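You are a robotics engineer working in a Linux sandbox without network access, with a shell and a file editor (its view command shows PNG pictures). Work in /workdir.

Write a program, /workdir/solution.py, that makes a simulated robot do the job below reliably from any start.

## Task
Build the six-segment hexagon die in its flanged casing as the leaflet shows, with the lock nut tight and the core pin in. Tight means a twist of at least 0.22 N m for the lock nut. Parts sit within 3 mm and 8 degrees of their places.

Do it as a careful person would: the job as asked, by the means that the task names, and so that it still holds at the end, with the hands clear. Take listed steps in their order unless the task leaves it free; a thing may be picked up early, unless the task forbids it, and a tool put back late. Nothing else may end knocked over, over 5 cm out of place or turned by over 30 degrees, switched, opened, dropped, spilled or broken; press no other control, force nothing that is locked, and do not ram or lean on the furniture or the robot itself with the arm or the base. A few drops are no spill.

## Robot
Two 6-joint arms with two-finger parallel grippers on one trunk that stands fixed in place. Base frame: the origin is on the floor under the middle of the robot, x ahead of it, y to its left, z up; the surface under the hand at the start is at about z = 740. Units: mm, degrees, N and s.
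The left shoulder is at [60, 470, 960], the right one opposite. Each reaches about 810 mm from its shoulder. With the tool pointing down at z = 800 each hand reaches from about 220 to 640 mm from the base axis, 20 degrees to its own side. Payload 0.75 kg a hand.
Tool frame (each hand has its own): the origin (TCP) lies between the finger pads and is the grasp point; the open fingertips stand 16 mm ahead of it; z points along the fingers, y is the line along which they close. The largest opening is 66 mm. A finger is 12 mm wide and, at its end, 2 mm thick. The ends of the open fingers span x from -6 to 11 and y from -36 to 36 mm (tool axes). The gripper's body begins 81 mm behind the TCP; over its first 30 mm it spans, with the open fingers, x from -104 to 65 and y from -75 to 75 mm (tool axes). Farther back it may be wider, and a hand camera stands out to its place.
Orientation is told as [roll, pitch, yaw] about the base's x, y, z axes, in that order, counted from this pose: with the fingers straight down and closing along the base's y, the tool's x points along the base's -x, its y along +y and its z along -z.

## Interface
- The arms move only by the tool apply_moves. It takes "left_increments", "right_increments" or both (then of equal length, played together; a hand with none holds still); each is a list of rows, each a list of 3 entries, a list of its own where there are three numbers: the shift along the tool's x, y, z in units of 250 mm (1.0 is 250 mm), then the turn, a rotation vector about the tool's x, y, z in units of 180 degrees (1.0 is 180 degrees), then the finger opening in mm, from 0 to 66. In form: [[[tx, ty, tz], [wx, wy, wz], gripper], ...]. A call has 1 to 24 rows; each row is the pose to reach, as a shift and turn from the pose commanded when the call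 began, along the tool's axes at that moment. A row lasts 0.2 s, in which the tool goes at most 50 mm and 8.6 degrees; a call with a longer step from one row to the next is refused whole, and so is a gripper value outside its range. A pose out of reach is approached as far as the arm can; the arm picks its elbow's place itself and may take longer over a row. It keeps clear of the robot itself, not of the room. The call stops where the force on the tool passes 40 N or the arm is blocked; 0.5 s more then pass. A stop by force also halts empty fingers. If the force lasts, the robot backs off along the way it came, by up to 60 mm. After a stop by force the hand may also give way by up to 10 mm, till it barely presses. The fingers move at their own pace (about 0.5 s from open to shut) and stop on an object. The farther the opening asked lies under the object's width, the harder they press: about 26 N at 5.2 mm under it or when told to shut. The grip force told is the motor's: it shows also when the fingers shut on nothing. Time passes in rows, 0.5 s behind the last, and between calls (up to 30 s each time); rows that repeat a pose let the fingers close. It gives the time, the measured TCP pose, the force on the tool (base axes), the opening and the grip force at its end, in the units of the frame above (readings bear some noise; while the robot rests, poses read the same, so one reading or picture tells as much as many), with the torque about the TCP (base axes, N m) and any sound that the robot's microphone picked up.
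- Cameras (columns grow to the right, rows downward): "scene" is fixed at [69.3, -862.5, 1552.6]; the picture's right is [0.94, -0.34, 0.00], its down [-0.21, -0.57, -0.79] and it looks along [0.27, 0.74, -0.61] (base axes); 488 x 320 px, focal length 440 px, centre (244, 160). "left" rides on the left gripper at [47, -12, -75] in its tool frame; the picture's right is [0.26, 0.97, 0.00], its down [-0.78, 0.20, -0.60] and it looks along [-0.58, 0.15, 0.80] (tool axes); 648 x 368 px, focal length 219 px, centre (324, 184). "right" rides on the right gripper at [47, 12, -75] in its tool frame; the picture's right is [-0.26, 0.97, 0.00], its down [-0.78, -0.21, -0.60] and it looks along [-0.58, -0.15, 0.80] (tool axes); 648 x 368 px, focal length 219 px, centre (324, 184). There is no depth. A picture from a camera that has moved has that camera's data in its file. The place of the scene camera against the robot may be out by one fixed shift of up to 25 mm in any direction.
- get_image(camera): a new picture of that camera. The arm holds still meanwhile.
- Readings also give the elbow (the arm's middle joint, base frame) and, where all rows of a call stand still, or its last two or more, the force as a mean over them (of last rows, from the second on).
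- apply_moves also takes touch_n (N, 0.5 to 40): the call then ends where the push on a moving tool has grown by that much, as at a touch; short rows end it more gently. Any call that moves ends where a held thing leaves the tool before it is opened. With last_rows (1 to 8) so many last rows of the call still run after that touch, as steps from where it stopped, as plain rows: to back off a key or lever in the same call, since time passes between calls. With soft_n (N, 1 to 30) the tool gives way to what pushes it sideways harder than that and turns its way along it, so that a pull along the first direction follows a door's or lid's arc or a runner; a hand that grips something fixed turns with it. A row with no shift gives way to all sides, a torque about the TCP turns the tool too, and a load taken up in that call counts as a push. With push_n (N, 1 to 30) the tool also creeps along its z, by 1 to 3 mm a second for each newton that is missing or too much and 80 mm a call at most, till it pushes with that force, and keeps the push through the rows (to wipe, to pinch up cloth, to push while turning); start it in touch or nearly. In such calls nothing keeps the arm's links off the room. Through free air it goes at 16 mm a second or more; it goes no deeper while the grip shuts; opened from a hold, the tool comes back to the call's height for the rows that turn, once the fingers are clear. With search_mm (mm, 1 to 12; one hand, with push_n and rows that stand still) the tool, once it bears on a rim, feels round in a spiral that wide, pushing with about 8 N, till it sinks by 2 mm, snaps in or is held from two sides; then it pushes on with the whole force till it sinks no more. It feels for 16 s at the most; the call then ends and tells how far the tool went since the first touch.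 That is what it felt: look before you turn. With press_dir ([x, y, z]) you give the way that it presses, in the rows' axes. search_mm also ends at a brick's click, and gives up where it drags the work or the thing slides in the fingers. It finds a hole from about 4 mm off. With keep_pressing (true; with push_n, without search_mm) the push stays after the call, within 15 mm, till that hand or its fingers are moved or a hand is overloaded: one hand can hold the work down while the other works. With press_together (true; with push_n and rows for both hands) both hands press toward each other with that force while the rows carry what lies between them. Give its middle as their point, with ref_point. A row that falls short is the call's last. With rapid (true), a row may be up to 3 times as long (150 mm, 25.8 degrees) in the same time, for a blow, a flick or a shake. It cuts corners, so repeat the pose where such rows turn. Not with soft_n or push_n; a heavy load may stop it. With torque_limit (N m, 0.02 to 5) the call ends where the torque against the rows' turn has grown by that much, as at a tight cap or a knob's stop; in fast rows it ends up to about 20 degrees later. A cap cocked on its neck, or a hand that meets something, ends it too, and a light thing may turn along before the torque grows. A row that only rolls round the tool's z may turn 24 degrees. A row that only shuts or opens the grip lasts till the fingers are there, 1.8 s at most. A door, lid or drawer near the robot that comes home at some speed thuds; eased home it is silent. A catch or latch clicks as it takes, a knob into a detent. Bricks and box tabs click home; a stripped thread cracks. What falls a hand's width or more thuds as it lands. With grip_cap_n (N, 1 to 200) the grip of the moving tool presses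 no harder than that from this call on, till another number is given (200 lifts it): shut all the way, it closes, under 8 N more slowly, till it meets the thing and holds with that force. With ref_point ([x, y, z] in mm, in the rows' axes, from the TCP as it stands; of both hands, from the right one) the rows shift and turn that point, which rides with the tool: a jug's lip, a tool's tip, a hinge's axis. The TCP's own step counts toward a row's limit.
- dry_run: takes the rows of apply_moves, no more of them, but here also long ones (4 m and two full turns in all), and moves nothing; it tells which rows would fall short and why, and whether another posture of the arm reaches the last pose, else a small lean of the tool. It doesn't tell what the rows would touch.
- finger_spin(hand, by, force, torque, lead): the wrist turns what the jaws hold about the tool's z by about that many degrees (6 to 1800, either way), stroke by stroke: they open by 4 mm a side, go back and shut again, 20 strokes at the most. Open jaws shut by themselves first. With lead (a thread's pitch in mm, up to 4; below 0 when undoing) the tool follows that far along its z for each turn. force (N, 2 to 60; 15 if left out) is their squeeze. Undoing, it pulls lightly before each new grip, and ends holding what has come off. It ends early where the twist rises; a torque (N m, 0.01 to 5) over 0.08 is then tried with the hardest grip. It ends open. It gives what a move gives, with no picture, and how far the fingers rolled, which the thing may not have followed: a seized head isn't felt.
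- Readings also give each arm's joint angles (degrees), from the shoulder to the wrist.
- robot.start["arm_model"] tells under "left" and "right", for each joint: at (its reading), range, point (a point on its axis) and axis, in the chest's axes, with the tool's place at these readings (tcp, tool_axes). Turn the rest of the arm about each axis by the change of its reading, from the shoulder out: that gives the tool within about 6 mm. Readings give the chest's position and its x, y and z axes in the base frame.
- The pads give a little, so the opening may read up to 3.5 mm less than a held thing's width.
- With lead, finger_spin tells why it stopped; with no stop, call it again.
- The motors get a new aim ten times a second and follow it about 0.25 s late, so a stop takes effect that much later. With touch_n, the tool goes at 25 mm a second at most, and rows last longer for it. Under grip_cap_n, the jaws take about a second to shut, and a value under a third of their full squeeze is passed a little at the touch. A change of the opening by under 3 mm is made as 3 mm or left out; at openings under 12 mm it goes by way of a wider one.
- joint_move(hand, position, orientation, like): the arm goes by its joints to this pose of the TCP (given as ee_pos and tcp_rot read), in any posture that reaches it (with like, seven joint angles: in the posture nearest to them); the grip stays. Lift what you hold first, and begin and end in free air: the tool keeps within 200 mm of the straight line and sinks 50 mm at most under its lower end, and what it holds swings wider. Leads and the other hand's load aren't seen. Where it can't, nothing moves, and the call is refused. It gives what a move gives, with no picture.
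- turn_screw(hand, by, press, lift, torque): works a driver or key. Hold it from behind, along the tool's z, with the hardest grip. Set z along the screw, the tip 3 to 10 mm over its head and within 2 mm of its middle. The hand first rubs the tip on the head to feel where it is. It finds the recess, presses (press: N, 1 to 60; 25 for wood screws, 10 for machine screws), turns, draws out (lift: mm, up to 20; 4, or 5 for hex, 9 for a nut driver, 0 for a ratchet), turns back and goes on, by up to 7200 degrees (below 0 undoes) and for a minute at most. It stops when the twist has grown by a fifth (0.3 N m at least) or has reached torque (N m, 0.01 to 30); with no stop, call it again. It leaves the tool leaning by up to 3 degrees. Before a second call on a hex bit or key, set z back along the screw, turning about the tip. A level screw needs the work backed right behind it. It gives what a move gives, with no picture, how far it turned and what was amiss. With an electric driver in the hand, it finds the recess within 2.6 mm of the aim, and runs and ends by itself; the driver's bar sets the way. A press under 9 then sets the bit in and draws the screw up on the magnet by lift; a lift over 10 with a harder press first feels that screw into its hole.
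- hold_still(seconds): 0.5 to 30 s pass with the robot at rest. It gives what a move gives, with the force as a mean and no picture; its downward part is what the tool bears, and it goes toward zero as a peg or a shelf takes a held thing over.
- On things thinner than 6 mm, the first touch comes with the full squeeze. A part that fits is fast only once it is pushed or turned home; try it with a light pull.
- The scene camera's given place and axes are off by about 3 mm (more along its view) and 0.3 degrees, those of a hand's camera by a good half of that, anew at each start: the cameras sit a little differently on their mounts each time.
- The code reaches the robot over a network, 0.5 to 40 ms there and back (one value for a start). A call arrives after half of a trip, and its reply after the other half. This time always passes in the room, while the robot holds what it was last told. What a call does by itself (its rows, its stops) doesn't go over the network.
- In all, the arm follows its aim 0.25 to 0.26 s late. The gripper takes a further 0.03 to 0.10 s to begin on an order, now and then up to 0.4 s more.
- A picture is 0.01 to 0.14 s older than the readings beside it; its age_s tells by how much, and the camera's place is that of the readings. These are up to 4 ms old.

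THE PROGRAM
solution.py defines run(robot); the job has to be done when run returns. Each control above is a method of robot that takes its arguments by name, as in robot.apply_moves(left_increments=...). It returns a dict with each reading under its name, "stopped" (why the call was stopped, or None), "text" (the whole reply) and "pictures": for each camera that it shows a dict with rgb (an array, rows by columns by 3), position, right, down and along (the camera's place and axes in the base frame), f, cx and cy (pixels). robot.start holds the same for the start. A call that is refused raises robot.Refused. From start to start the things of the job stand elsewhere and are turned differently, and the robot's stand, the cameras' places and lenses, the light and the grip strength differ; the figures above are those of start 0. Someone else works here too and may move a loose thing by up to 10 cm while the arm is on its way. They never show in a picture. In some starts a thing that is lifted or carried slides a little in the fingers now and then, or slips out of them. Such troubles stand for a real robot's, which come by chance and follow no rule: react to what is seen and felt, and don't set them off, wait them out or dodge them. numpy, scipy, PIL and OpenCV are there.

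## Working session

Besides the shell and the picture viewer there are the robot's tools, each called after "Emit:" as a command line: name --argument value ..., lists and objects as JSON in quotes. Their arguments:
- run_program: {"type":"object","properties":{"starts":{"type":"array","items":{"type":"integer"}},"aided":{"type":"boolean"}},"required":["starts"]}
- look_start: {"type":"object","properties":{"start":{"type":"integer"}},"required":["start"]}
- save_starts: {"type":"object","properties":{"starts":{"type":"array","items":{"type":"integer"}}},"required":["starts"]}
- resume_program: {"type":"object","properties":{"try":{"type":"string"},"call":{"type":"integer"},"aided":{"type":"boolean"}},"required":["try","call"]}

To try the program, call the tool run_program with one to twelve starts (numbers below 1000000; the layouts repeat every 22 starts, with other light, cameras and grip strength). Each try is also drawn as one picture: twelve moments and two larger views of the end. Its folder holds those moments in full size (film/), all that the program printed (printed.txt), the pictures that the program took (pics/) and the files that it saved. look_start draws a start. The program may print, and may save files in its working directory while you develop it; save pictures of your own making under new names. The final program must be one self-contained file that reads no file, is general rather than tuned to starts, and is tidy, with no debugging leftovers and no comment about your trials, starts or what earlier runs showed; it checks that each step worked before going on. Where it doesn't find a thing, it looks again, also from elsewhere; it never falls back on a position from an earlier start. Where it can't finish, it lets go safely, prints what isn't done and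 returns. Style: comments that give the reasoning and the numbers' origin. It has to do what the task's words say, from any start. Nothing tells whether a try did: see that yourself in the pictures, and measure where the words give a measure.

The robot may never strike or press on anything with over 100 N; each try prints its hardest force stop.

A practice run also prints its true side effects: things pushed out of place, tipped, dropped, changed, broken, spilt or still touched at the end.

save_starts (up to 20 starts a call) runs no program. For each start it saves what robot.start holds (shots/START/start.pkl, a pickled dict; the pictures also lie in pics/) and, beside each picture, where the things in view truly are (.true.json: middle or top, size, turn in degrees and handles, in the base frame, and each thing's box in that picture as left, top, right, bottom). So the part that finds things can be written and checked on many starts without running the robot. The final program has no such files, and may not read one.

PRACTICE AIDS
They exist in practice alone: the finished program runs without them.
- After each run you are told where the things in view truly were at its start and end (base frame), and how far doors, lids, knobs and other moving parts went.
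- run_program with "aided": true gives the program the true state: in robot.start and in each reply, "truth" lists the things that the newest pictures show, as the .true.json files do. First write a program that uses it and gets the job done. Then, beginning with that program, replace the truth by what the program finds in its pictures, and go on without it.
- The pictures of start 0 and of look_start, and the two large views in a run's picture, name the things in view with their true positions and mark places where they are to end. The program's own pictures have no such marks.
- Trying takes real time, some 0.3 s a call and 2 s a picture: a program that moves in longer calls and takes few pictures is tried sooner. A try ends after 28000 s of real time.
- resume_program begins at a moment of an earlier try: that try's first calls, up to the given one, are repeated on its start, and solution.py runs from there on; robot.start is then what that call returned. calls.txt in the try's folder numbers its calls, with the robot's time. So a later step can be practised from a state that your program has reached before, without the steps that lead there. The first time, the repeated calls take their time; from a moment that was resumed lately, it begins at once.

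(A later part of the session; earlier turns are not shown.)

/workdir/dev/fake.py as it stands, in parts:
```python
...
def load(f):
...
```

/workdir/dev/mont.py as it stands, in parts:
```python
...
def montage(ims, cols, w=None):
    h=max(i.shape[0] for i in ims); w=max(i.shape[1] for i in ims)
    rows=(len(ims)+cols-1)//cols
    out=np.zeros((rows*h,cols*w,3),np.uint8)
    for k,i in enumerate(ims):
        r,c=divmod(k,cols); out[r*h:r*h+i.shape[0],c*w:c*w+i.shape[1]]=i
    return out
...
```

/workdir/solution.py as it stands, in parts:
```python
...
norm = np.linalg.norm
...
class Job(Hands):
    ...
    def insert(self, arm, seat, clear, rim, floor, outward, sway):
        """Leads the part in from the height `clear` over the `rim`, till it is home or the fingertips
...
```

View /workdir/v/a.png

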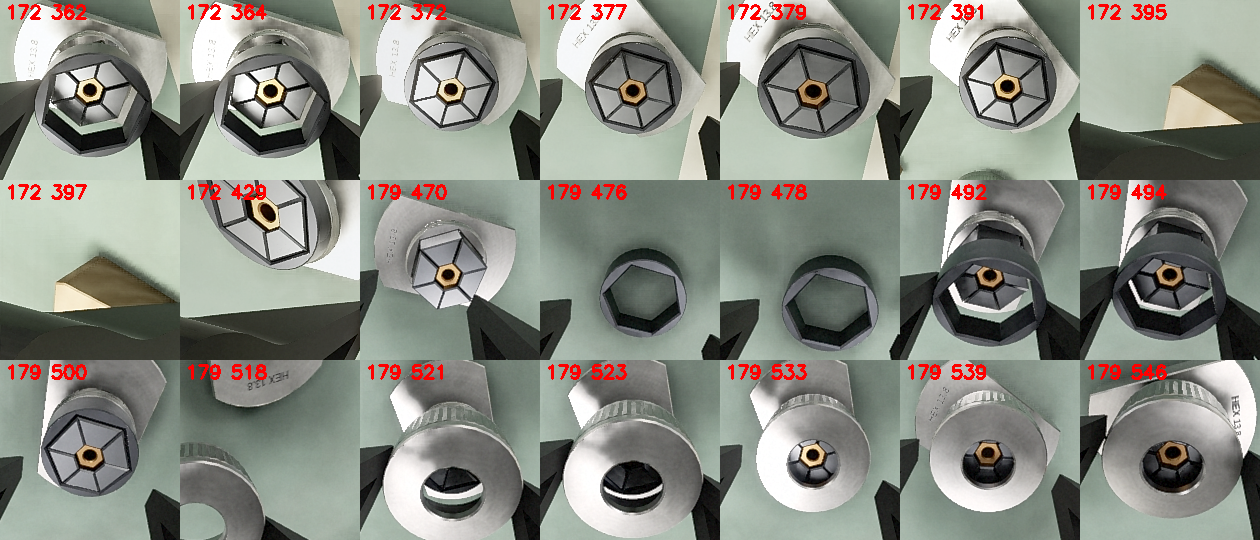

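Emit:
run_program --starts '[181,182,183,184,185,186,187,188,189,190,191]' --aided false

```text
start 181: the program ran to its end; ended at 964 s after 555 calls; force stops 0; side effects: none; picture: runs/045_start181/film.png
truly, at the start (base frame, mm): flanged casing middle [496.0, 109.0, 757.0], turned 79.0 degrees; hex ejector middle [624.0, -37.0, 759.0], turned 75.0 degrees; carbide segment middle [598.0, 194.0, 754.0], turned -144.0 degrees; carbide segment middle [285.0, 338.0, 754.0], turned 173.0 degrees; carbide segment middle [438.0, 259.0, 754.0], turned -152.0 degrees; carbide segment middle [362.0, 78.0, 754.0], turned -140.0 degrees; carbide segment middle [406.0, 47.0, 754.0], turned 173.0 degrees; carbide segment middle [427.0, 149.0, 754.0], turned 81.0 degrees; clamp ring middle [548.0, -5.0, 748.0], turned -27.0 degrees; core pin middle [631.0, -116.0, 779.0], turned -84.0 degrees; lock nut middle [369.0, -140.0, 755.0], turned 0.0 degrees
truly, at the end (base frame, mm): flanged casing middle [339.0, 1.0, 757.0], turned 29.0 degrees; hex ejector middle [339.0, 1.0, 767.0], turned -151.0 degrees; carbide segment middle [350.0, -6.0, 776.0], turned -31.0 degrees; carbide segment middle [328.0, -5.0, 776.0], turned -151.0 degrees; carbide segment middle [339.0, 13.0, 776.0], turned 89.0 degrees; carbide segment middle [328.0, 8.0, 776.0], turned 149.0 degrees; carbide segment middle [338.0, -12.0, 776.0], turned -91.0 degrees; carbide segment middle [350.0, 7.0, 776.0], turned 29.0 degrees; core pin middle [339.0, 0.0, 781.0], turned -12.0 degrees; lock nut middle [339.0, 1.0, 781.0], turned -110.0 degrees; thumb nut middle [335.0, 550.0, 748.0], turned -90.0 degrees; keeper disc middle [440.0, 525.0, 748.0], turned -75.0 degrees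; pin block middle [629.0, -95.0, 753.0], turned -85.0 degrees; blue piercing punch middle [560.0, 471.0, 779.0], turned -90.0 degrees; yellow hexagon punch middle [560.0, 515.0, 778.0], turned -90.0 degrees; red upsetting punch middle [560.0, 559.0, 779.0], turned -90.0 degrees
The die is built; the nut bore 0.39 N m.

start 182: the program ran to its end; ended at 1074 s after 616 calls; force stops 0; side effects: none; picture: runs/045_start182/film.png
truly, at the start (base frame, mm): flanged casing middle [518.0, 20.0, 757.0], turned -166.0 degrees; hex ejector middle [365.0, -137.0, 747.0], turned -37.0 degrees; carbide segment middle [326.0, -163.0, 754.0], turned 144.0 degrees; carbide segment middle [596.0, 5.0, 754.0], turned 25.0 degrees; carbide segment middle [440.0, 28.0, 754.0], turned -91.0 degrees; carbide segment middle [377.0, 42.0, 754.0], turned -31.0 degrees; carbide segment middle [324.0, -17.0, 754.0], turned 127.0 degrees; carbide segment middle [271.0, -88.0, 754.0], turned -128.0 degrees; clamp ring middle [382.0, -91.0, 748.0], turned -67.0 degrees; core pin middle [537.0, -162.0, 779.0], turned -53.0 degrees; lock nut middle [395.0, -209.0, 755.0], turned 95.0 degrees; pin block middle [525.0, -145.0, 753.0], turned -53.0 degrees; blue piercing punch middle [510.0, 371.0, 779.0], turned -90.0 degrees; leaflet middle [733.0, -3.0, 873.0], turned -93.0 degrees; keeper disc middle [390.0, 425.0, 748.0], turned -75.0 degrees; punch stand middle [510.0, 415.0, 752.0], turned -90.0 degrees
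truly, at the end (base frame, mm): flanged casing middle [319.0, 6.0, 757.0], turned 157.0 degrees; hex ejector middle [319.0, 7.0, 767.0], turned 158.0 degrees; carbide segment middle [309.0, -1.0, 776.0], turned -142.0 degrees; carbide segment middle [321.0, -6.0, 776.0], turned -82.0 degrees; carbide segment middle [317.0, 19.0, 776.0], turned 97.0 degrees; carbide segment middle [331.0, 2.0, 776.0], turned -22.0 degrees; carbide segment middle [329.0, 14.0, 776.0], turned 38.0 degrees; carbide segment middle [307.0, 11.0, 776.0], turned 158.0 degrees; clamp ring middle [319.0, 7.0, 782.0], turned -81.0 degrees; core pin middle [319.0, 7.0, 781.0], turned -39.0 degrees; lock nut middle [319.0, 6.0, 781.0], turned 63.0 degrees; pin block middle [524.0, -145.0, 753.0], turned -54.0 degrees; blue piercing punch middle [510.0, 371.0, 779.0], turned -90.0 degrees; punch stand middle [510.0, 415.0, 752.0], turned -90.0 degrees; leaflet middle [733.0, -3.0, 873.0], turned -93.0 degrees
Trouble: the fingers did not get round the segment
Trouble: the nut is not where it was
The die is built; the nut bore 0.30 N m.

start 183: the program ran to its end; ended at 971 s after 566 calls; force stops 0; side effects: none; picture: runs/045_start183/film.png
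truly, at the start (base frame, mm): flanged casing middle [455.0, -133.0, 757.0], turned -119.0 degrees; hex ejector middle [486.0, 4.0, 759.0], turned 109.0 degrees; carbide segment middle [555.0, -4.0, 754.0], turned -150.0 degrees; carbide segment middle [647.0, 92.0, 754.0], turned 164.0 degrees; carbide segment middle [293.0, 6.0, 754.0], turned -162.0 degrees; carbide segment middle [350.0, 144.0, 754.0], turned 61.0 degrees; carbide segment middle [604.0, -122.0, 754.0], turned -11.0 degrees; carbide segment middle [550.0, 36.0, 754.0], turned -136.0 degrees; clamp ring middle [393.0, 1.0, 748.0], turned -148.0 degrees; core pin middle [566.0, -267.0, 779.0], turned -81.0 degrees; lock nut middle [357.0, -234.0, 755.0], turned -99.0 degrees; pin block middle [563.0, -246.0, 753.0], turned -81.0 degrees
truly, at the end (base frame, mm): flanged casing middle [459.0, -126.0, 757.0], turned -139.0 degrees; hex ejector middle [459.0, -126.0, 767.0], turned 102.0 degrees; carbide segment middle [448.0, -122.0, 776.0], turned 162.0 degrees; carbide segment middle [472.0, -130.0, 776.0], turned -19.0 degrees; carbide segment middle [457.0, -114.0, 776.0], turned 102.0 degrees; carbide segment middle [462.0, -139.0, 776.0], turned -78.0 degrees; carbide segment middle [469.0, -118.0, 776.0], turned 42.0 degrees; carbide segment middle [450.0, -135.0, 776.0], turned -138.0 degrees; clamp ring middle [459.0, -127.0, 782.0], turned -138.0 degrees; core pin middle [460.0, -126.0, 781.0], turned -46.0 degrees; lock nut middle [459.0, -126.0, 781.0], turned 158.0 degrees; pin block middle [562.0, -246.0, 753.0], turned -82.0 degrees; blue piercing punch middle [560.0, 371.0, 779.0], turned -90.0 degrees; punch stand middle [560.0, 415.0, 752.0], turned -90.0 degrees; leaflet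 middle [797.0, 27.0, 873.0], turned -82.0 degrees
The die is built; the nut bore 0.33 N m.

start 184: the program ran to its end; ended at 1126 s after 674 calls; force stops 0; side effects: none; picture: runs/045_start184/film.png
truly, at the start (base frame, mm): flanged casing middle [513.0, 59.0, 757.0], turned 161.0 degrees; hex ejector middle [332.0, -240.0, 759.0], turned 27.0 degrees; carbide segment middle [306.0, 189.0, 754.0], turned -144.0 degrees; carbide segment middle [388.0, 233.0, 754.0], turned 166.0 degrees; carbide segment middle [338.0, 29.0, 754.0], turned -75.0 degrees; carbide segment middle [431.0, -33.0, 754.0], turned -102.0 degrees; carbide segment middle [421.0, 26.0, 754.0], turned -14.0 degrees; carbide segment middle [396.0, 146.0, 754.0], turned 38.0 degrees; clamp ring middle [566.0, 193.0, 748.0], turned 107.0 degrees; core pin middle [565.0, -152.0, 779.0], turned -114.0 degrees; lock nut middle [368.0, -129.0, 755.0], turned -177.0 degrees; blue piercing punch middle [510.0, 421.0, 779.0], turned -90.0 degrees; yellow hexagon punch middle [510.0, 465.0, 778.0], turned -90.0 degrees; punch stand middle [510.0, 465.0, 752.0], turned -90.0 degrees; red upsetting punch middle [510.0, 509.0, 779.0], turned -90.0 degrees; keeper disc middle [390.0, 475.0, 748.0], turned -75.0 degrees
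truly, at the end (base frame, mm): flanged casing middle [320.0, 19.0, 757.0], turned 103.0 degrees; hex ejector middle [320.0, 19.0, 767.0], turned -17.0 degrees; carbide segment middle [317.0, 31.0, 776.0], turned 103.0 degrees; carbide segment middle [307.0, 22.0, 776.0], turned 163.0 degrees; carbide segment middle [323.0, 7.0, 776.0], turned -77.0 degrees; carbide segment middle [310.0, 10.0, 776.0], turned -137.0 degrees; carbide segment middle [332.0, 15.0, 776.0], turned -17.0 degrees; carbide segment middle [329.0, 27.0, 776.0], turned 43.0 degrees; clamp ring middle [319.0, 19.0, 782.0], turned -17.0 degrees; core pin middle [320.0, 19.0, 781.0], turned -44.0 degrees; lock nut middle [320.0, 19.0, 781.0], turned 35.0 degrees; thumb nut middle [285.0, 500.0, 748.0], turned -90.0 degrees; keeper disc middle [390.0, 475.0, 748.0], turned -75.0 degrees; blue piercing punch middle [510.0, 421.0, 779.0], turned -90.0 degrees; yellow hexagon punch middle [510.0, 465.0, 778.0], turned -90.0 degrees; red upsetting punch middle [510.0, 509.0, 779.0], turned -90.0 degrees
Trouble: the right arm's move ended early (stopped in row 4 (right hand): the held thing left the tool; the commanded pose is now the measured one)
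Trouble: the right arm's move ended early (stopped in row 11 (right hand): the held thing left the tool; the commanded pose is now the measured one)
Trouble: the left arm's move ended early (stopped in row 6 (left hand): the held thing left the tool; the commanded pose is now the measured one)
Trouble: the left arm's move ended early (stopped in row 5 (left hand): the held thing left the tool; the commanded pose is now the measured one)
The die is built; the nut bore 0.31 N m.

start 185: the program ran to its end; ended at 891 s after 520 calls; force stops 0; side effects: none; picture: runs/045_start185/film.png
truly, at the start (base frame, mm): flanged casing middle [323.0, 59.0, 757.0], turned 94.0 degrees; hex ejector middle [641.0, 28.0, 759.0], turned -46.0 degrees; carbide segment middle [558.0, 292.0, 754.0], turned 176.0 degrees; carbide segment middle [523.0, -160.0, 754.0], turned 18.0 degrees; carbide segment middle [430.0, -151.0, 754.0], turned 139.0 degrees; carbide segment middle [402.0, 196.0, 754.0], turned -176.0 degrees; carbide segment middle [415.0, -38.0, 754.0], turned 36.0 degrees; carbide segment middle [489.0, 124.0, 754.0], turned -101.0 degrees; clamp ring middle [364.0, -260.0, 748.0], turned 79.0 degrees; core pin middle [601.0, -202.0, 779.0], turned -106.0 degrees; lock nut middle [526.0, -29.0, 755.0], turned 43.0 degrees; blue piercing punch middle [560.0, 371.0, 779.0], turned -90.0 degrees; thumb nut middle [335.0, 450.0, 748.0], turned -90.0 degrees; keeper disc middle [440.0, 425.0, 748.0], turned -75.0 degrees; pin block middle [607.0, -182.0, 753.0], turned -106.0 degrees; yellow hexagon punch middle [560.0, 415.0, 778.0], turned -90.0 degrees
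truly, at the end (base frame, mm): flanged casing middle [344.0, 11.0, 757.0], turned 70.0 degrees; hex ejector middle [344.0, 11.0, 767.0], turned 10.0 degrees; carbide segment middle [340.0, -1.0, 776.0], turned -110.0 degrees; carbide segment middle [353.0, 2.0, 776.0], turned -50.0 degrees; carbide segment middle [357.0, 13.0, 776.0], turned 10.0 degrees; carbide segment middle [336.0, 21.0, 776.0], turned 130.0 degrees; carbide segment middle [349.0, 23.0, 776.0], turned 70.0 degrees; carbide segment middle [332.0, 9.0, 776.0], turned -170.0 degrees; clamp ring middle [344.0, 12.0, 782.0], turned 130.0 degrees; core pin middle [345.0, 12.0, 781.0], turned -59.0 degrees; lock nut middle [344.0, 11.0, 781.0], turned -2.0 degrees; keeper disc middle [440.0, 425.0, 748.0], turned -75.0 degrees; cassette base middle [465.0, 580.0, 769.0], turned -90.0 degrees; yellow hexagon punch middle [560.0, 415.0, 778.0], turned -90.0 degrees; blue piercing punch middle [560.0, 371.0, 779.0], turned -90.0 degrees; red upsetting punch middle [560.0, 459.0, 779.0], turned -90.0 degrees
The die is built; the nut bore 0.37 N m.

start 186: the program ran to its end; ended at 1137 s after 676 calls; force stops 0; side effects: none; picture: runs/045_start186/film.png
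truly, at the start (base frame, mm): flanged casing middle [447.0, 75.0, 757.0], turned -90.0 degrees; hex ejector middle [587.0, 0.0, 759.0], turned 132.0 degrees; carbide segment middle [613.0, 305.0, 754.0], turned 47.0 degrees; carbide segment middle [296.0, 285.0, 754.0], turned -110.0 degrees; carbide segment middle [453.0, 304.0, 754.0], turned -131.0 degrees; carbide segment middle [552.0, -8.0, 754.0], turned 159.0 degrees; carbide segment middle [605.0, 128.0, 754.0], turned -114.0 degrees; carbide segment middle [551.0, 170.0, 754.0], turned 10.0 degrees; clamp ring middle [346.0, 106.0, 748.0], turned 77.0 degrees; core pin middle [646.0, -62.0, 779.0], turned -94.0 degrees; lock nut middle [443.0, -45.0, 755.0], turned -111.0 degrees; blue piercing punch middle [560.0, 471.0, 779.0], turned -90.0 degrees; keeper disc middle [440.0, 525.0, 748.0], turned -75.0 degrees; thumb nut middle [335.0, 550.0, 748.0], turned -90.0 degrees; yellow hexagon punch middle [560.0, 515.0, 778.0], turned -90.0 degrees; red upsetting punch middle [560.0, 559.0, 779.0], turned -90.0 degrees
truly, at the end (base frame, mm): flanged casing middle [340.0, 12.0, 757.0], turned -111.0 degrees; hex ejector middle [340.0, 12.0, 767.0], turned -170.0 degrees; carbide segment middle [332.0, 22.0, 776.0], turned 130.0 degrees; carbide segment middle [327.0, 10.0, 776.0], turned -171.0 degrees; carbide segment middle [335.0, 0.0, 776.0], turned -111.0 degrees; carbide segment middle [352.0, 14.0, 776.0], turned 9.0 degrees; carbide segment middle [347.0, 2.0, 776.0], turned -50.0 degrees; carbide segment middle [344.0, 24.0, 776.0], turned 69.0 degrees; clamp ring middle [339.0, 12.0, 782.0], turned 70.0 degrees; core pin middle [339.0, 11.0, 781.0], turned -59.0 degrees; lock nut middle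 [340.0, 12.0, 781.0], turned -71.0 degrees; thumb nut middle [335.0, 550.0, 748.0], turned -90.0 degrees; keeper disc middle [440.0, 525.0, 748.0], turned -75.0 degrees; blue piercing punch middle [560.0, 471.0, 779.0], turned -90.0 degrees; pin block middle [646.0, -42.0, 753.0], turned -94.0 degrees; yellow hexagon punch middle [560.0, 515.0, 778.0], turned -90.0 degrees
Trouble: the left arm's move ended early (stopped in row 7 (left hand): the held thing left the tool; the commanded pose is now the measured one)
Trouble: the segment is turned otherwise than it seemed
Trouble: the segment is turned otherwise than it seemed
Trouble: the left arm's move ended early (stopped in row 6 (left hand): the held thing left the tool; the commanded pose is now the measured one)
The die is built; the nut bore 0.38 N m.

start 187: the program ran to its end; ended at 852 s after 497 calls; force stops 0; side effects: none; picture: runs/045_start187/film.png
truly, at the start (base frame, mm): flanged casing middle [394.0, 50.0, 757.0], turned 128.0 degrees; hex ejector middle [297.0, 41.0, 759.0], turned -173.0 degrees; carbide segment middle [582.0, -94.0, 754.0], turned 146.0 degrees; carbide segment middle [352.0, 252.0, 754.0], turned -17.0 degrees; carbide segment middle [527.0, 181.0, 754.0], turned -130.0 degrees; carbide segment middle [386.0, -80.0, 754.0], turned -137.0 degrees; carbide segment middle [306.0, -3.0, 754.0], turned 80.0 degrees; carbide segment middle [338.0, -52.0, 754.0], turned -52.0 degrees; clamp ring middle [274.0, -151.0, 748.0], turned 30.0 degrees; core pin middle [519.0, -128.0, 779.0], turned -70.0 degrees; lock nut middle [420.0, -171.0, 755.0], turned 90.0 degrees; pin block middle [512.0, -109.0, 753.0], turned -70.0 degrees
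truly, at the end (base frame, mm): flanged casing middle [305.0, 6.0, 757.0], turned 106.0 degrees; hex ejector middle [305.0, 7.0, 767.0], turned -134.0 degrees; carbide segment middle [296.0, -2.0, 776.0], turned -134.0 degrees; carbide segment middle [317.0, 4.0, 776.0], turned -14.0 degrees; carbide segment middle [309.0, -5.0, 776.0], turned -74.0 degrees; carbide segment middle [293.0, 10.0, 776.0], turned 167.0 degrees; carbide segment middle [314.0, 16.0, 776.0], turned 47.0 degrees; carbide segment middle [301.0, 19.0, 776.0], turned 106.0 degrees; clamp ring middle [305.0, 6.0, 782.0], turned 107.0 degrees; core pin middle [305.0, 7.0, 781.0], turned -13.0 degrees; lock nut middle [305.0, 6.0, 781.0], turned 39.0 degrees; thumb nut middle [285.0, 450.0, 748.0], turned -90.0 degrees; keeper disc middle [390.0, 425.0, 748.0], turned -75.0 degrees; pin block middle [511.0, -109.0, 753.0], turned -71.0 degrees; yellow hexagon punch middle [510.0, 415.0, 778.0], turned -90.0 degrees; cassette base middle [415.0, 580.0, 769.0], turned -90.0 degrees
The die is built; the nut bore 0.39 N m.

start 188: the program ran to its end; ended at 1023 s after 592 calls; force stops 0; side effects: none; picture: runs/045_start188/film.png
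truly, at the start (base frame, mm): flanged casing middle [476.0, 84.0, 757.0], turned 105.0 degrees; hex ejector middle [306.0, -341.0, 759.0], turned -75.0 degrees; carbide segment middle [608.0, -94.0, 754.0], turned 86.0 degrees; carbide segment middle [505.0, -30.0, 754.0], turned -38.0 degrees; carbide segment middle [296.0, 92.0, 754.0], turned -151.0 degrees; carbide segment middle [443.0, -147.0, 754.0], turned 29.0 degrees; carbide segment middle [580.0, -39.0, 754.0], turned -128.0 degrees; carbide segment middle [397.0, -9.0, 754.0], turned -178.0 degrees; clamp ring middle [422.0, -249.0, 748.0], turned 23.0 degrees; core pin middle [573.0, -321.0, 779.0], turned -79.0 degrees; lock nut middle [363.0, -108.0, 755.0], turned -126.0 degrees; thumb nut middle [335.0, 350.0, 748.0], turned -90.0 degrees; blue piercing punch middle [560.0, 271.0, 779.0], turned -90.0 degrees; keeper disc middle [440.0, 325.0, 748.0], turned -75.0 degrees; yellow hexagon punch middle [560.0, 315.0, 778.0], turned -90.0 degrees; punch stand middle [560.0, 315.0, 752.0], turned -90.0 degrees
truly, at the end (base frame, mm): flanged casing middle [343.0, 15.0, 757.0], turned 73.0 degrees; hex ejector middle [343.0, 15.0, 767.0], turned -47.0 degrees; carbide segment middle [347.0, 27.0, 776.0], turned 72.0 degrees; carbide segment middle [356.0, 17.0, 776.0], turned 13.0 degrees; carbide segment middle [339.0, 2.0, 776.0], turned -107.0 degrees; carbide segment middle [352.0, 6.0, 776.0], turned -48.0 degrees; carbide segment middle [335.0, 24.0, 776.0], turned 133.0 degrees; carbide segment middle [331.0, 12.0, 776.0], turned -167.0 degrees; clamp ring middle [343.0, 14.0, 782.0], turned 72.0 degrees; core pin middle [344.0, 15.0, 781.0], turned 5.0 degrees; lock nut middle [343.0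, 15.0, 781.0], turned 173.0 degrees; thumb nut middle [335.0, 350.0, 748.0], turned -90.0 degrees; keeper disc middle [440.0, 325.0, 748.0], turned -75.0 degrees; cassette base middle [465.0, 480.0, 769.0], turned -90.0 degrees; blue piercing punch middle [560.0, 271.0, 779.0], turned -90.0 degrees; red upsetting punch middle [560.0, 359.0, 779.0], turned -90.0 degrees
Trouble: out of the right arm's reach
The die is built; the nut bore 0.36 N m.

start 189: the program ran to its end; ended at 819 s after 485 calls; force stops 0; side effects: none; picture: runs/045_start189/film.png
truly, at the start (base frame, mm): flanged casing middle [376.0, -107.0, 757.0], turned 31.0 degrees; hex ejector middle [343.0, 50.0, 759.0], turned -61.0 degrees; carbide segment middle [467.0, -48.0, 754.0], turned -179.0 degrees; carbide segment middle [317.0, -197.0, 754.0], turned 94.0 degrees; carbide segment middle [339.0, 133.0, 754.0], turned 113.0 degrees; carbide segment middle [422.0, 80.0, 754.0], turned 97.0 degrees; carbide segment middle [565.0, -209.0, 754.0], turned -16.0 degrees; carbide segment middle [266.0, 49.0, 754.0], turned 83.0 degrees; clamp ring middle [419.0, -296.0, 748.0], turned 64.0 degrees; core pin middle [497.0, -279.0, 779.0], turned -95.0 degrees; lock nut middle [570.0, -81.0, 755.0], turned 84.0 degrees; pin block middle [499.0, -258.0, 753.0], turned -95.0 degrees
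truly, at the end (base frame, mm): flanged casing middle [324.0, 14.0, 757.0], turned -2.0 degrees; hex ejector middle [324.0, 14.0, 767.0], turned -122.0 degrees; carbide segment middle [311.0, 14.0, 776.0], turned 178.0 degrees; carbide segment middle [331.0, 24.0, 776.0], turned 57.0 degrees; carbide segment middle [317.0, 3.0, 776.0], turned -123.0 degrees; carbide segment middle [330.0, 2.0, 776.0], turned -63.0 degrees; carbide segment middle [336.0, 13.0, 776.0], turned -3.0 degrees; carbide segment middle [318.0, 25.0, 776.0], turned 117.0 degrees; core pin middle [324.0, 14.0, 781.0], turned -101.0 degrees; lock nut middle [324.0, 14.0, 781.0], turned -45.0 degrees; keeper disc middle [390.0, 375.0, 748.0], turned -75.0 degrees; red upsetting punch middle [510.0, 409.0, 779.0], turned -90.0 degrees; yellow hexagon punch middle [510.0, 365.0, 778.0], turned -90.0 degrees; blue piercing punch middle [510.0, 321.0, 779.0], turned -90.0 degrees; punch stand middle [510.0, 365.0, 752.0], turned -90.0 degrees; pin block middle [499.0, -258.0, 753.0], turned -95.0 degrees
The die is built; the nut bore 0.38 N m.

start 190: the program ran to its end; ended at 829 s after 485 calls; force stops 0; side effects: none; picture: runs/045_start190/film.png
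truly, at the start (base frame, mm): flanged casing middle [392.0, -17.0, 757.0], turned -106.0 degrees; hex ejector middle [579.0, 118.0, 759.0], turned -124.0 degrees; carbide segment middle [423.0, 141.0, 754.0], turned -93.0 degrees; carbide segment middle [382.0, 305.0, 754.0], turned -94.0 degrees; carbide segment middle [366.0, 173.0, 754.0], turned -121.0 degrees; carbide segment middle [512.0, 80.0, 754.0], turned -78.0 degrees; carbide segment middle [281.0, 131.0, 754.0], turned 161.0 degrees; carbide segment middle [569.0, 65.0, 754.0], turned 53.0 degrees; clamp ring middle [285.0, 55.0, 748.0], turned 61.0 degrees; core pin middle [593.0, -55.0, 779.0], turned -94.0 degrees; lock nut middle [418.0, -137.0, 755.0], turned 112.0 degrees; pin block middle [594.0, -34.0, 753.0], turned -94.0 degrees; blue piercing punch middle [510.0, 421.0, 779.0], turned -90.0 degrees; keeper disc middle [390.0, 475.0, 748.0], turned -75.0 degrees; yellow hexagon punch middle [510.0, 465.0, 778.0], turned -90.0 degrees; thumb nut middle [285.0, 500.0, 748.0], turned -90.0 degrees
truly, at the end (base frame, mm): flanged casing middle [293.0, -18.0, 757.0], turned -130.0 degrees; hex ejector middle [293.0, -18.0, 767.0], turned 171.0 degrees; carbide segment middle [289.0, -6.0, 776.0], turned 111.0 degrees; carbide segment middle [297.0, -30.0, 776.0], turned -69.0 degrees; carbide segment middle [285.0, -28.0, 776.0], turned -130.0 degrees; carbide segment middle [301.0, -8.0, 776.0], turned 51.0 degrees; carbide segment middle [281.0, -16.0, 776.0], turned 171.0 degrees; carbide segment middle [306.0, -20.0, 776.0], turned -9.0 degrees; clamp ring middle [294.0, -18.0, 782.0], turned 111.0 degrees; core pin middle [293.0, -18.0, 781.0], turned -58.0 degrees; lock nut middle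 [293.0, -18.0, 781.0], turned 27.0 degrees; thumb nut middle [285.0, 500.0, 748.0], turned -90.0 degrees; keeper disc middle [390.0, 475.0, 748.0], turned -75.0 degrees; blue piercing punch middle [510.0, 421.0, 779.0], turned -90.0 degrees; yellow hexagon punch middle [510.0, 465.0, 778.0], turned -90.0 degrees; red upsetting punch middle [510.0, 509.0, 779.0], turned -90.0 degrees
The die is built; the nut bore 0.32 N m.

start 191: the program ran to its end; ended at 851 s after 487 calls; force stops 0; side effects: none; picture: runs/045_start191/film.png
truly, at the start (base frame, mm): flanged casing middle [521.0, 161.0, 757.0], turned -122.0 degrees; hex ejector middle [396.0, -159.0, 759.0], turned 54.0 degrees; carbide segment middle [454.0, 67.0, 754.0], turned 73.0 degrees; carbide segment middle [424.0, 115.0, 754.0], turned -82.0 degrees; carbide segment middle [374.0, -20.0, 754.0], turned -29.0 degrees; carbide segment middle [406.0, 456.0, 754.0], turned 21.0 degrees; carbide segment middle [287.0, 189.0, 754.0], turned -142.0 degrees; carbide segment middle [338.0, 116.0, 754.0], turned -155.0 degrees; clamp ring middle [262.0, -52.0, 748.0], turned -33.0 degrees; core pin middle [525.0, -38.0, 779.0], turned -112.0 degrees; lock nut middle [354.0, -88.0, 755.0], turned -62.0 degrees; pin block middle [533.0, -19.0, 753.0], turned -112.0 degrees
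truly, at the end (base frame, mm): flanged casing middle [309.0, 9.0, 757.0], turned -157.0 degrees; hex ejector middle [309.0, 9.0, 767.0], turned -97.0 degrees; carbide segment middle [321.0, 14.0, 776.0], turned 24.0 degrees; carbide segment middle [299.0, 16.0, 776.0], turned 144.0 degrees; carbide segment middle [319.0, 1.0, 776.0], turned -37.0 degrees; carbide segment middle [310.0, 22.0, 776.0], turned 83.0 degrees; carbide segment middle [308.0, -3.0, 776.0], turned -97.0 degrees; carbide segment middle [297.0, 4.0, 776.0], turned -157.0 degrees; clamp ring middle [309.0, 9.0, 782.0], turned -156.0 degrees; core pin middle [309.0, 9.0, 781.0], turned -78.0 degrees; lock nut middle [309.0, 9.0, 781.0], turned -172.0 degrees; pin block middle [532.0, -21.0, 753.0], turned -113.0 degrees; thumb nut middle [285.0, 600.0, 748.0], turned -90.0 degrees; keeper disc middle [390.0, 575.0, 748.0], turned -75.0 degrees; blue piercing punch middle [510.0, 521.0, 779.0], turned -90.0 degrees; yellow hexagon punch middle [510.0, 565.0, 778.0], turned -90.0 degrees
The die is built; the nut bore 0.38 N m.
```

```bash
cd /workdir && python - <<'E'
import sys,os,cv2,json,numpy as np
sys.path.insert(0,'/workdir/dev'); from mont import montage
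ims=[]
for s,cs in ((181,[(496,109),(339,1)]),(189,[(376,-107),(324,14)])):
    d='/workdir/runs/045_start%d/pics/'%s; got=[]
    fs=sorted([f for f in os.listdir(d) if f.endswith('png')],key=lambda f:int(f.split('_')[0]))
    for f in fs[-40:-14]:
        j=json.load(open(d+f[:-3]+'json'))
        for c in cs[1:]:
            v=np.array([*c,785.])-j['position']
            if np.linalg.norm(v[:2])>90: continue
            p=np.array([v@j['right'],v@j['down']])/max(v@j['along'],1)*j['f']+[j['cx'],j['cy']]
            x0,y0=np.clip(p-90,0,[648-180,368-180]).astype(int)
            im=cv2.imread(d+f)[y0:y0+180,x0:x0+180]; im=(255*(im/255.)**.7).astype(np.uint8).copy()
            cv2.putText(im,'%d %s'%(s,f[:3]),(5,18),0,.6,(0,0,255),2); got.append(im)
    ims+=got[-14:]
cv2.imwrite('/workdir/v/a.png',montage(ims,7))
E
cmp solution.py final_v3.py && cat src/*.py | cmp - solution.py && echo same; grep -c "left the tool" runs/04[45]_start*/printed.txt; sed -n 1,30p solution.py
```

```text
same
runs/044_start170/printed.txt:0
runs/044_start171/printed.txt:0
runs/044_start172/printed.txt:0
runs/044_start173/printed.txt:0
runs/044_start174/printed.txt:3
runs/044_start175/printed.txt:0
runs/044_start176/printed.txt:1
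runs/044_start177/printed.txt:0
runs/044_start178/printed.txt:3
runs/044_start179/printed.txt:2
runs/044_start180/printed.txt:0
runs/045_start181/printed.txt:0
runs/045_start182/printed.txt:0
runs/045_start183/printed.txt:0
runs/045_start184/printed.txt:4
runs/045_start185/printed.txt:0
runs/045_start186/printed.txt:2
runs/045_start187/printed.txt:0
runs/045_start188/printed.txt:0
runs/045_start189/printed.txt:0
runs/045_start190/printed.txt:0
runs/045_start191/printed.txt:0
"""Builds the six-segment hexagon die: casing, ejector, segments, clamp ring, lock nut, core pin.

The arms' readings are off by far more than the parts' play. So the hand cameras' pictures are fitted with
the parts' edges, which tells both where the parts are and how the arms err (Scene). Each part is looked at
before it is taken, in the fingers, and together with the casing; it is lowered lightly, and checked in its
seat by eye or by touch. Every step starts from what is known then, so a part that has been moved or has
slipped out is searched for and taken again (Job.step).

Units are mm and degrees; poses are 4 x 4 matrices, in the base frame unless said otherwise.
"""
import copy
import functools
import itertools

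import cv2
import numpy as np
from scipy.ndimage import maximum_filter, minimum_filter
from scipy.optimize import least_squares
from scipy.spatial import ConvexHull
from scipy.spatial.transform import Rotation

TABLE = 740.0                       # height of the bench, from the robot's description
UP = np.array([0.0, 0.0, 1.0])
DOWN = np.diag([-1.0, 1.0, -1.0])   # the tool's axes at roll = pitch = yaw = 0
RAD = np.pi / 180
norm = np.linalg.norm


class Trouble(Exception):
    """A step did not work; the caller may try it again."""
```

View /workdir/v/a.png

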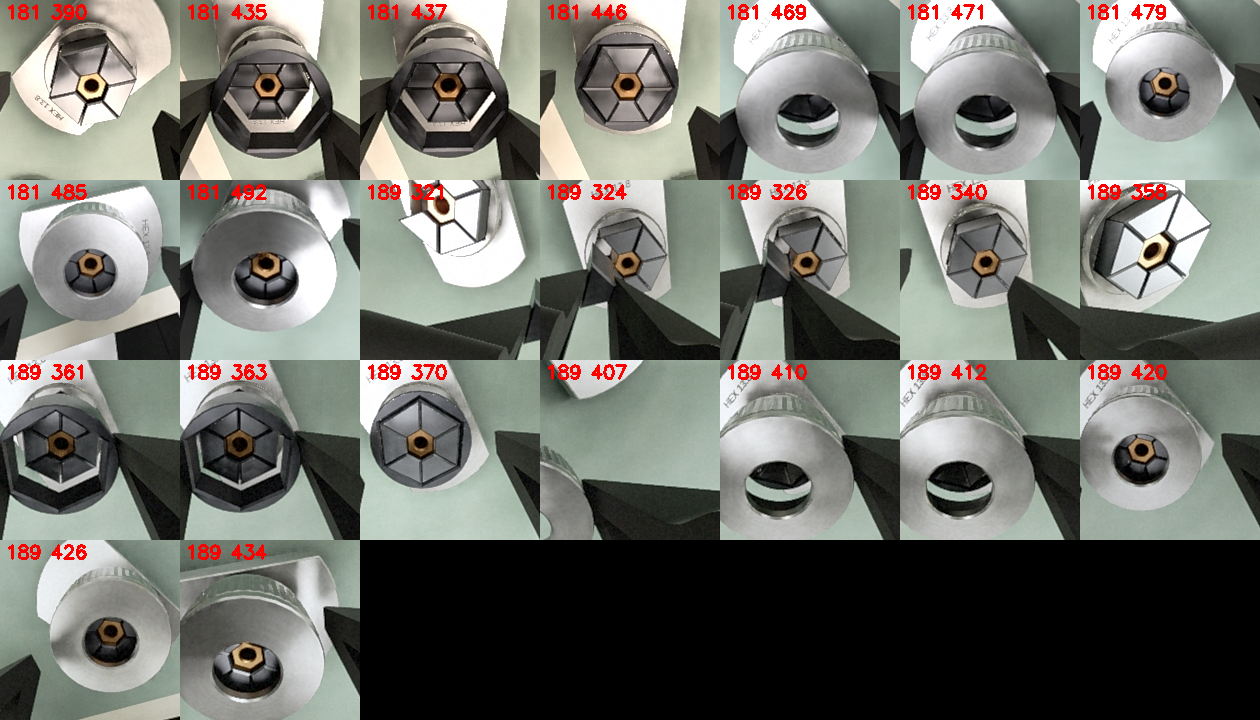

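View /workdir/runs/045_start182/film.png

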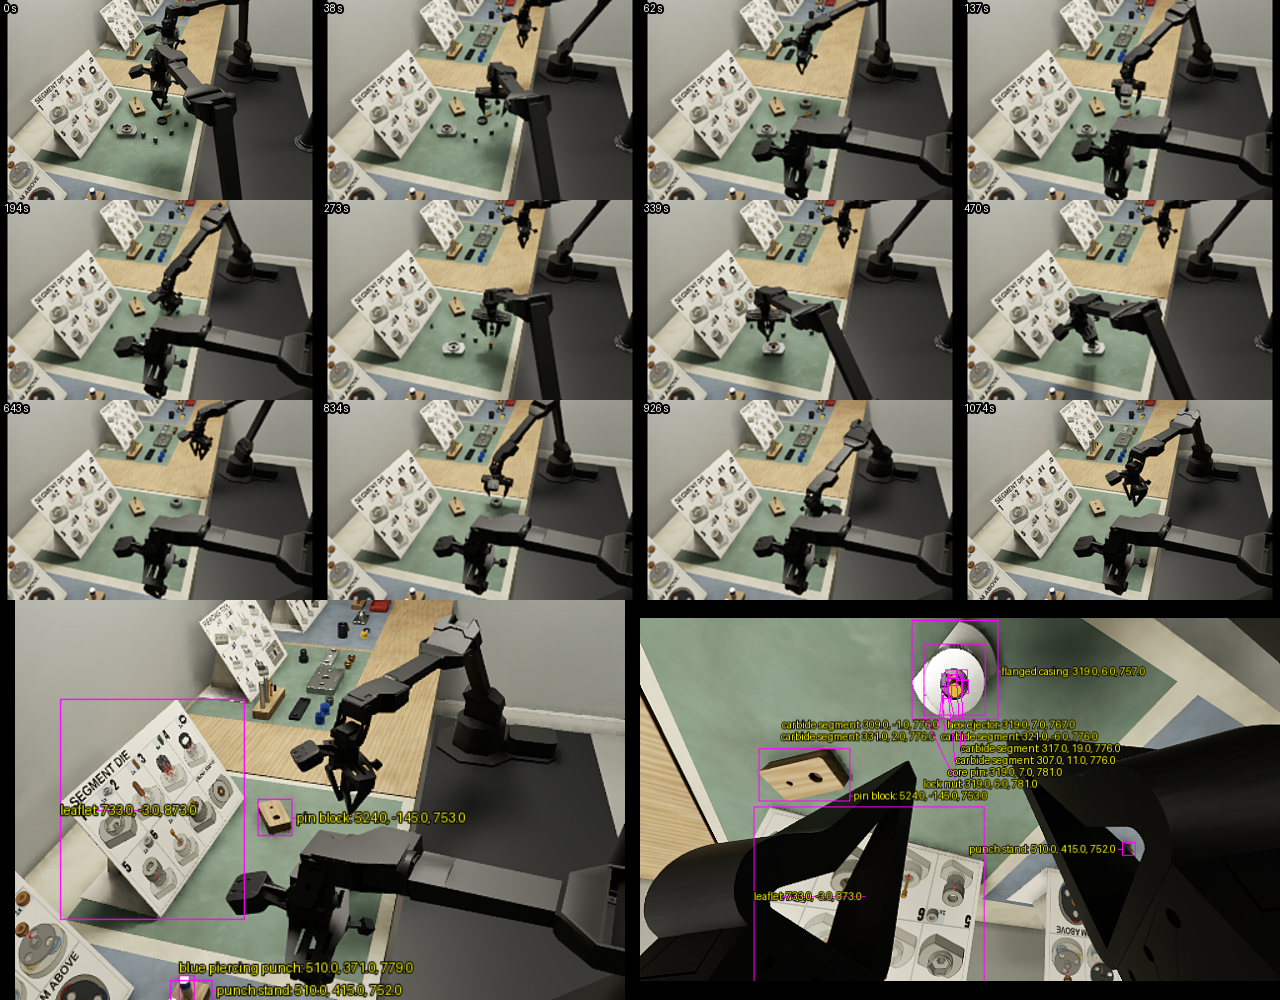

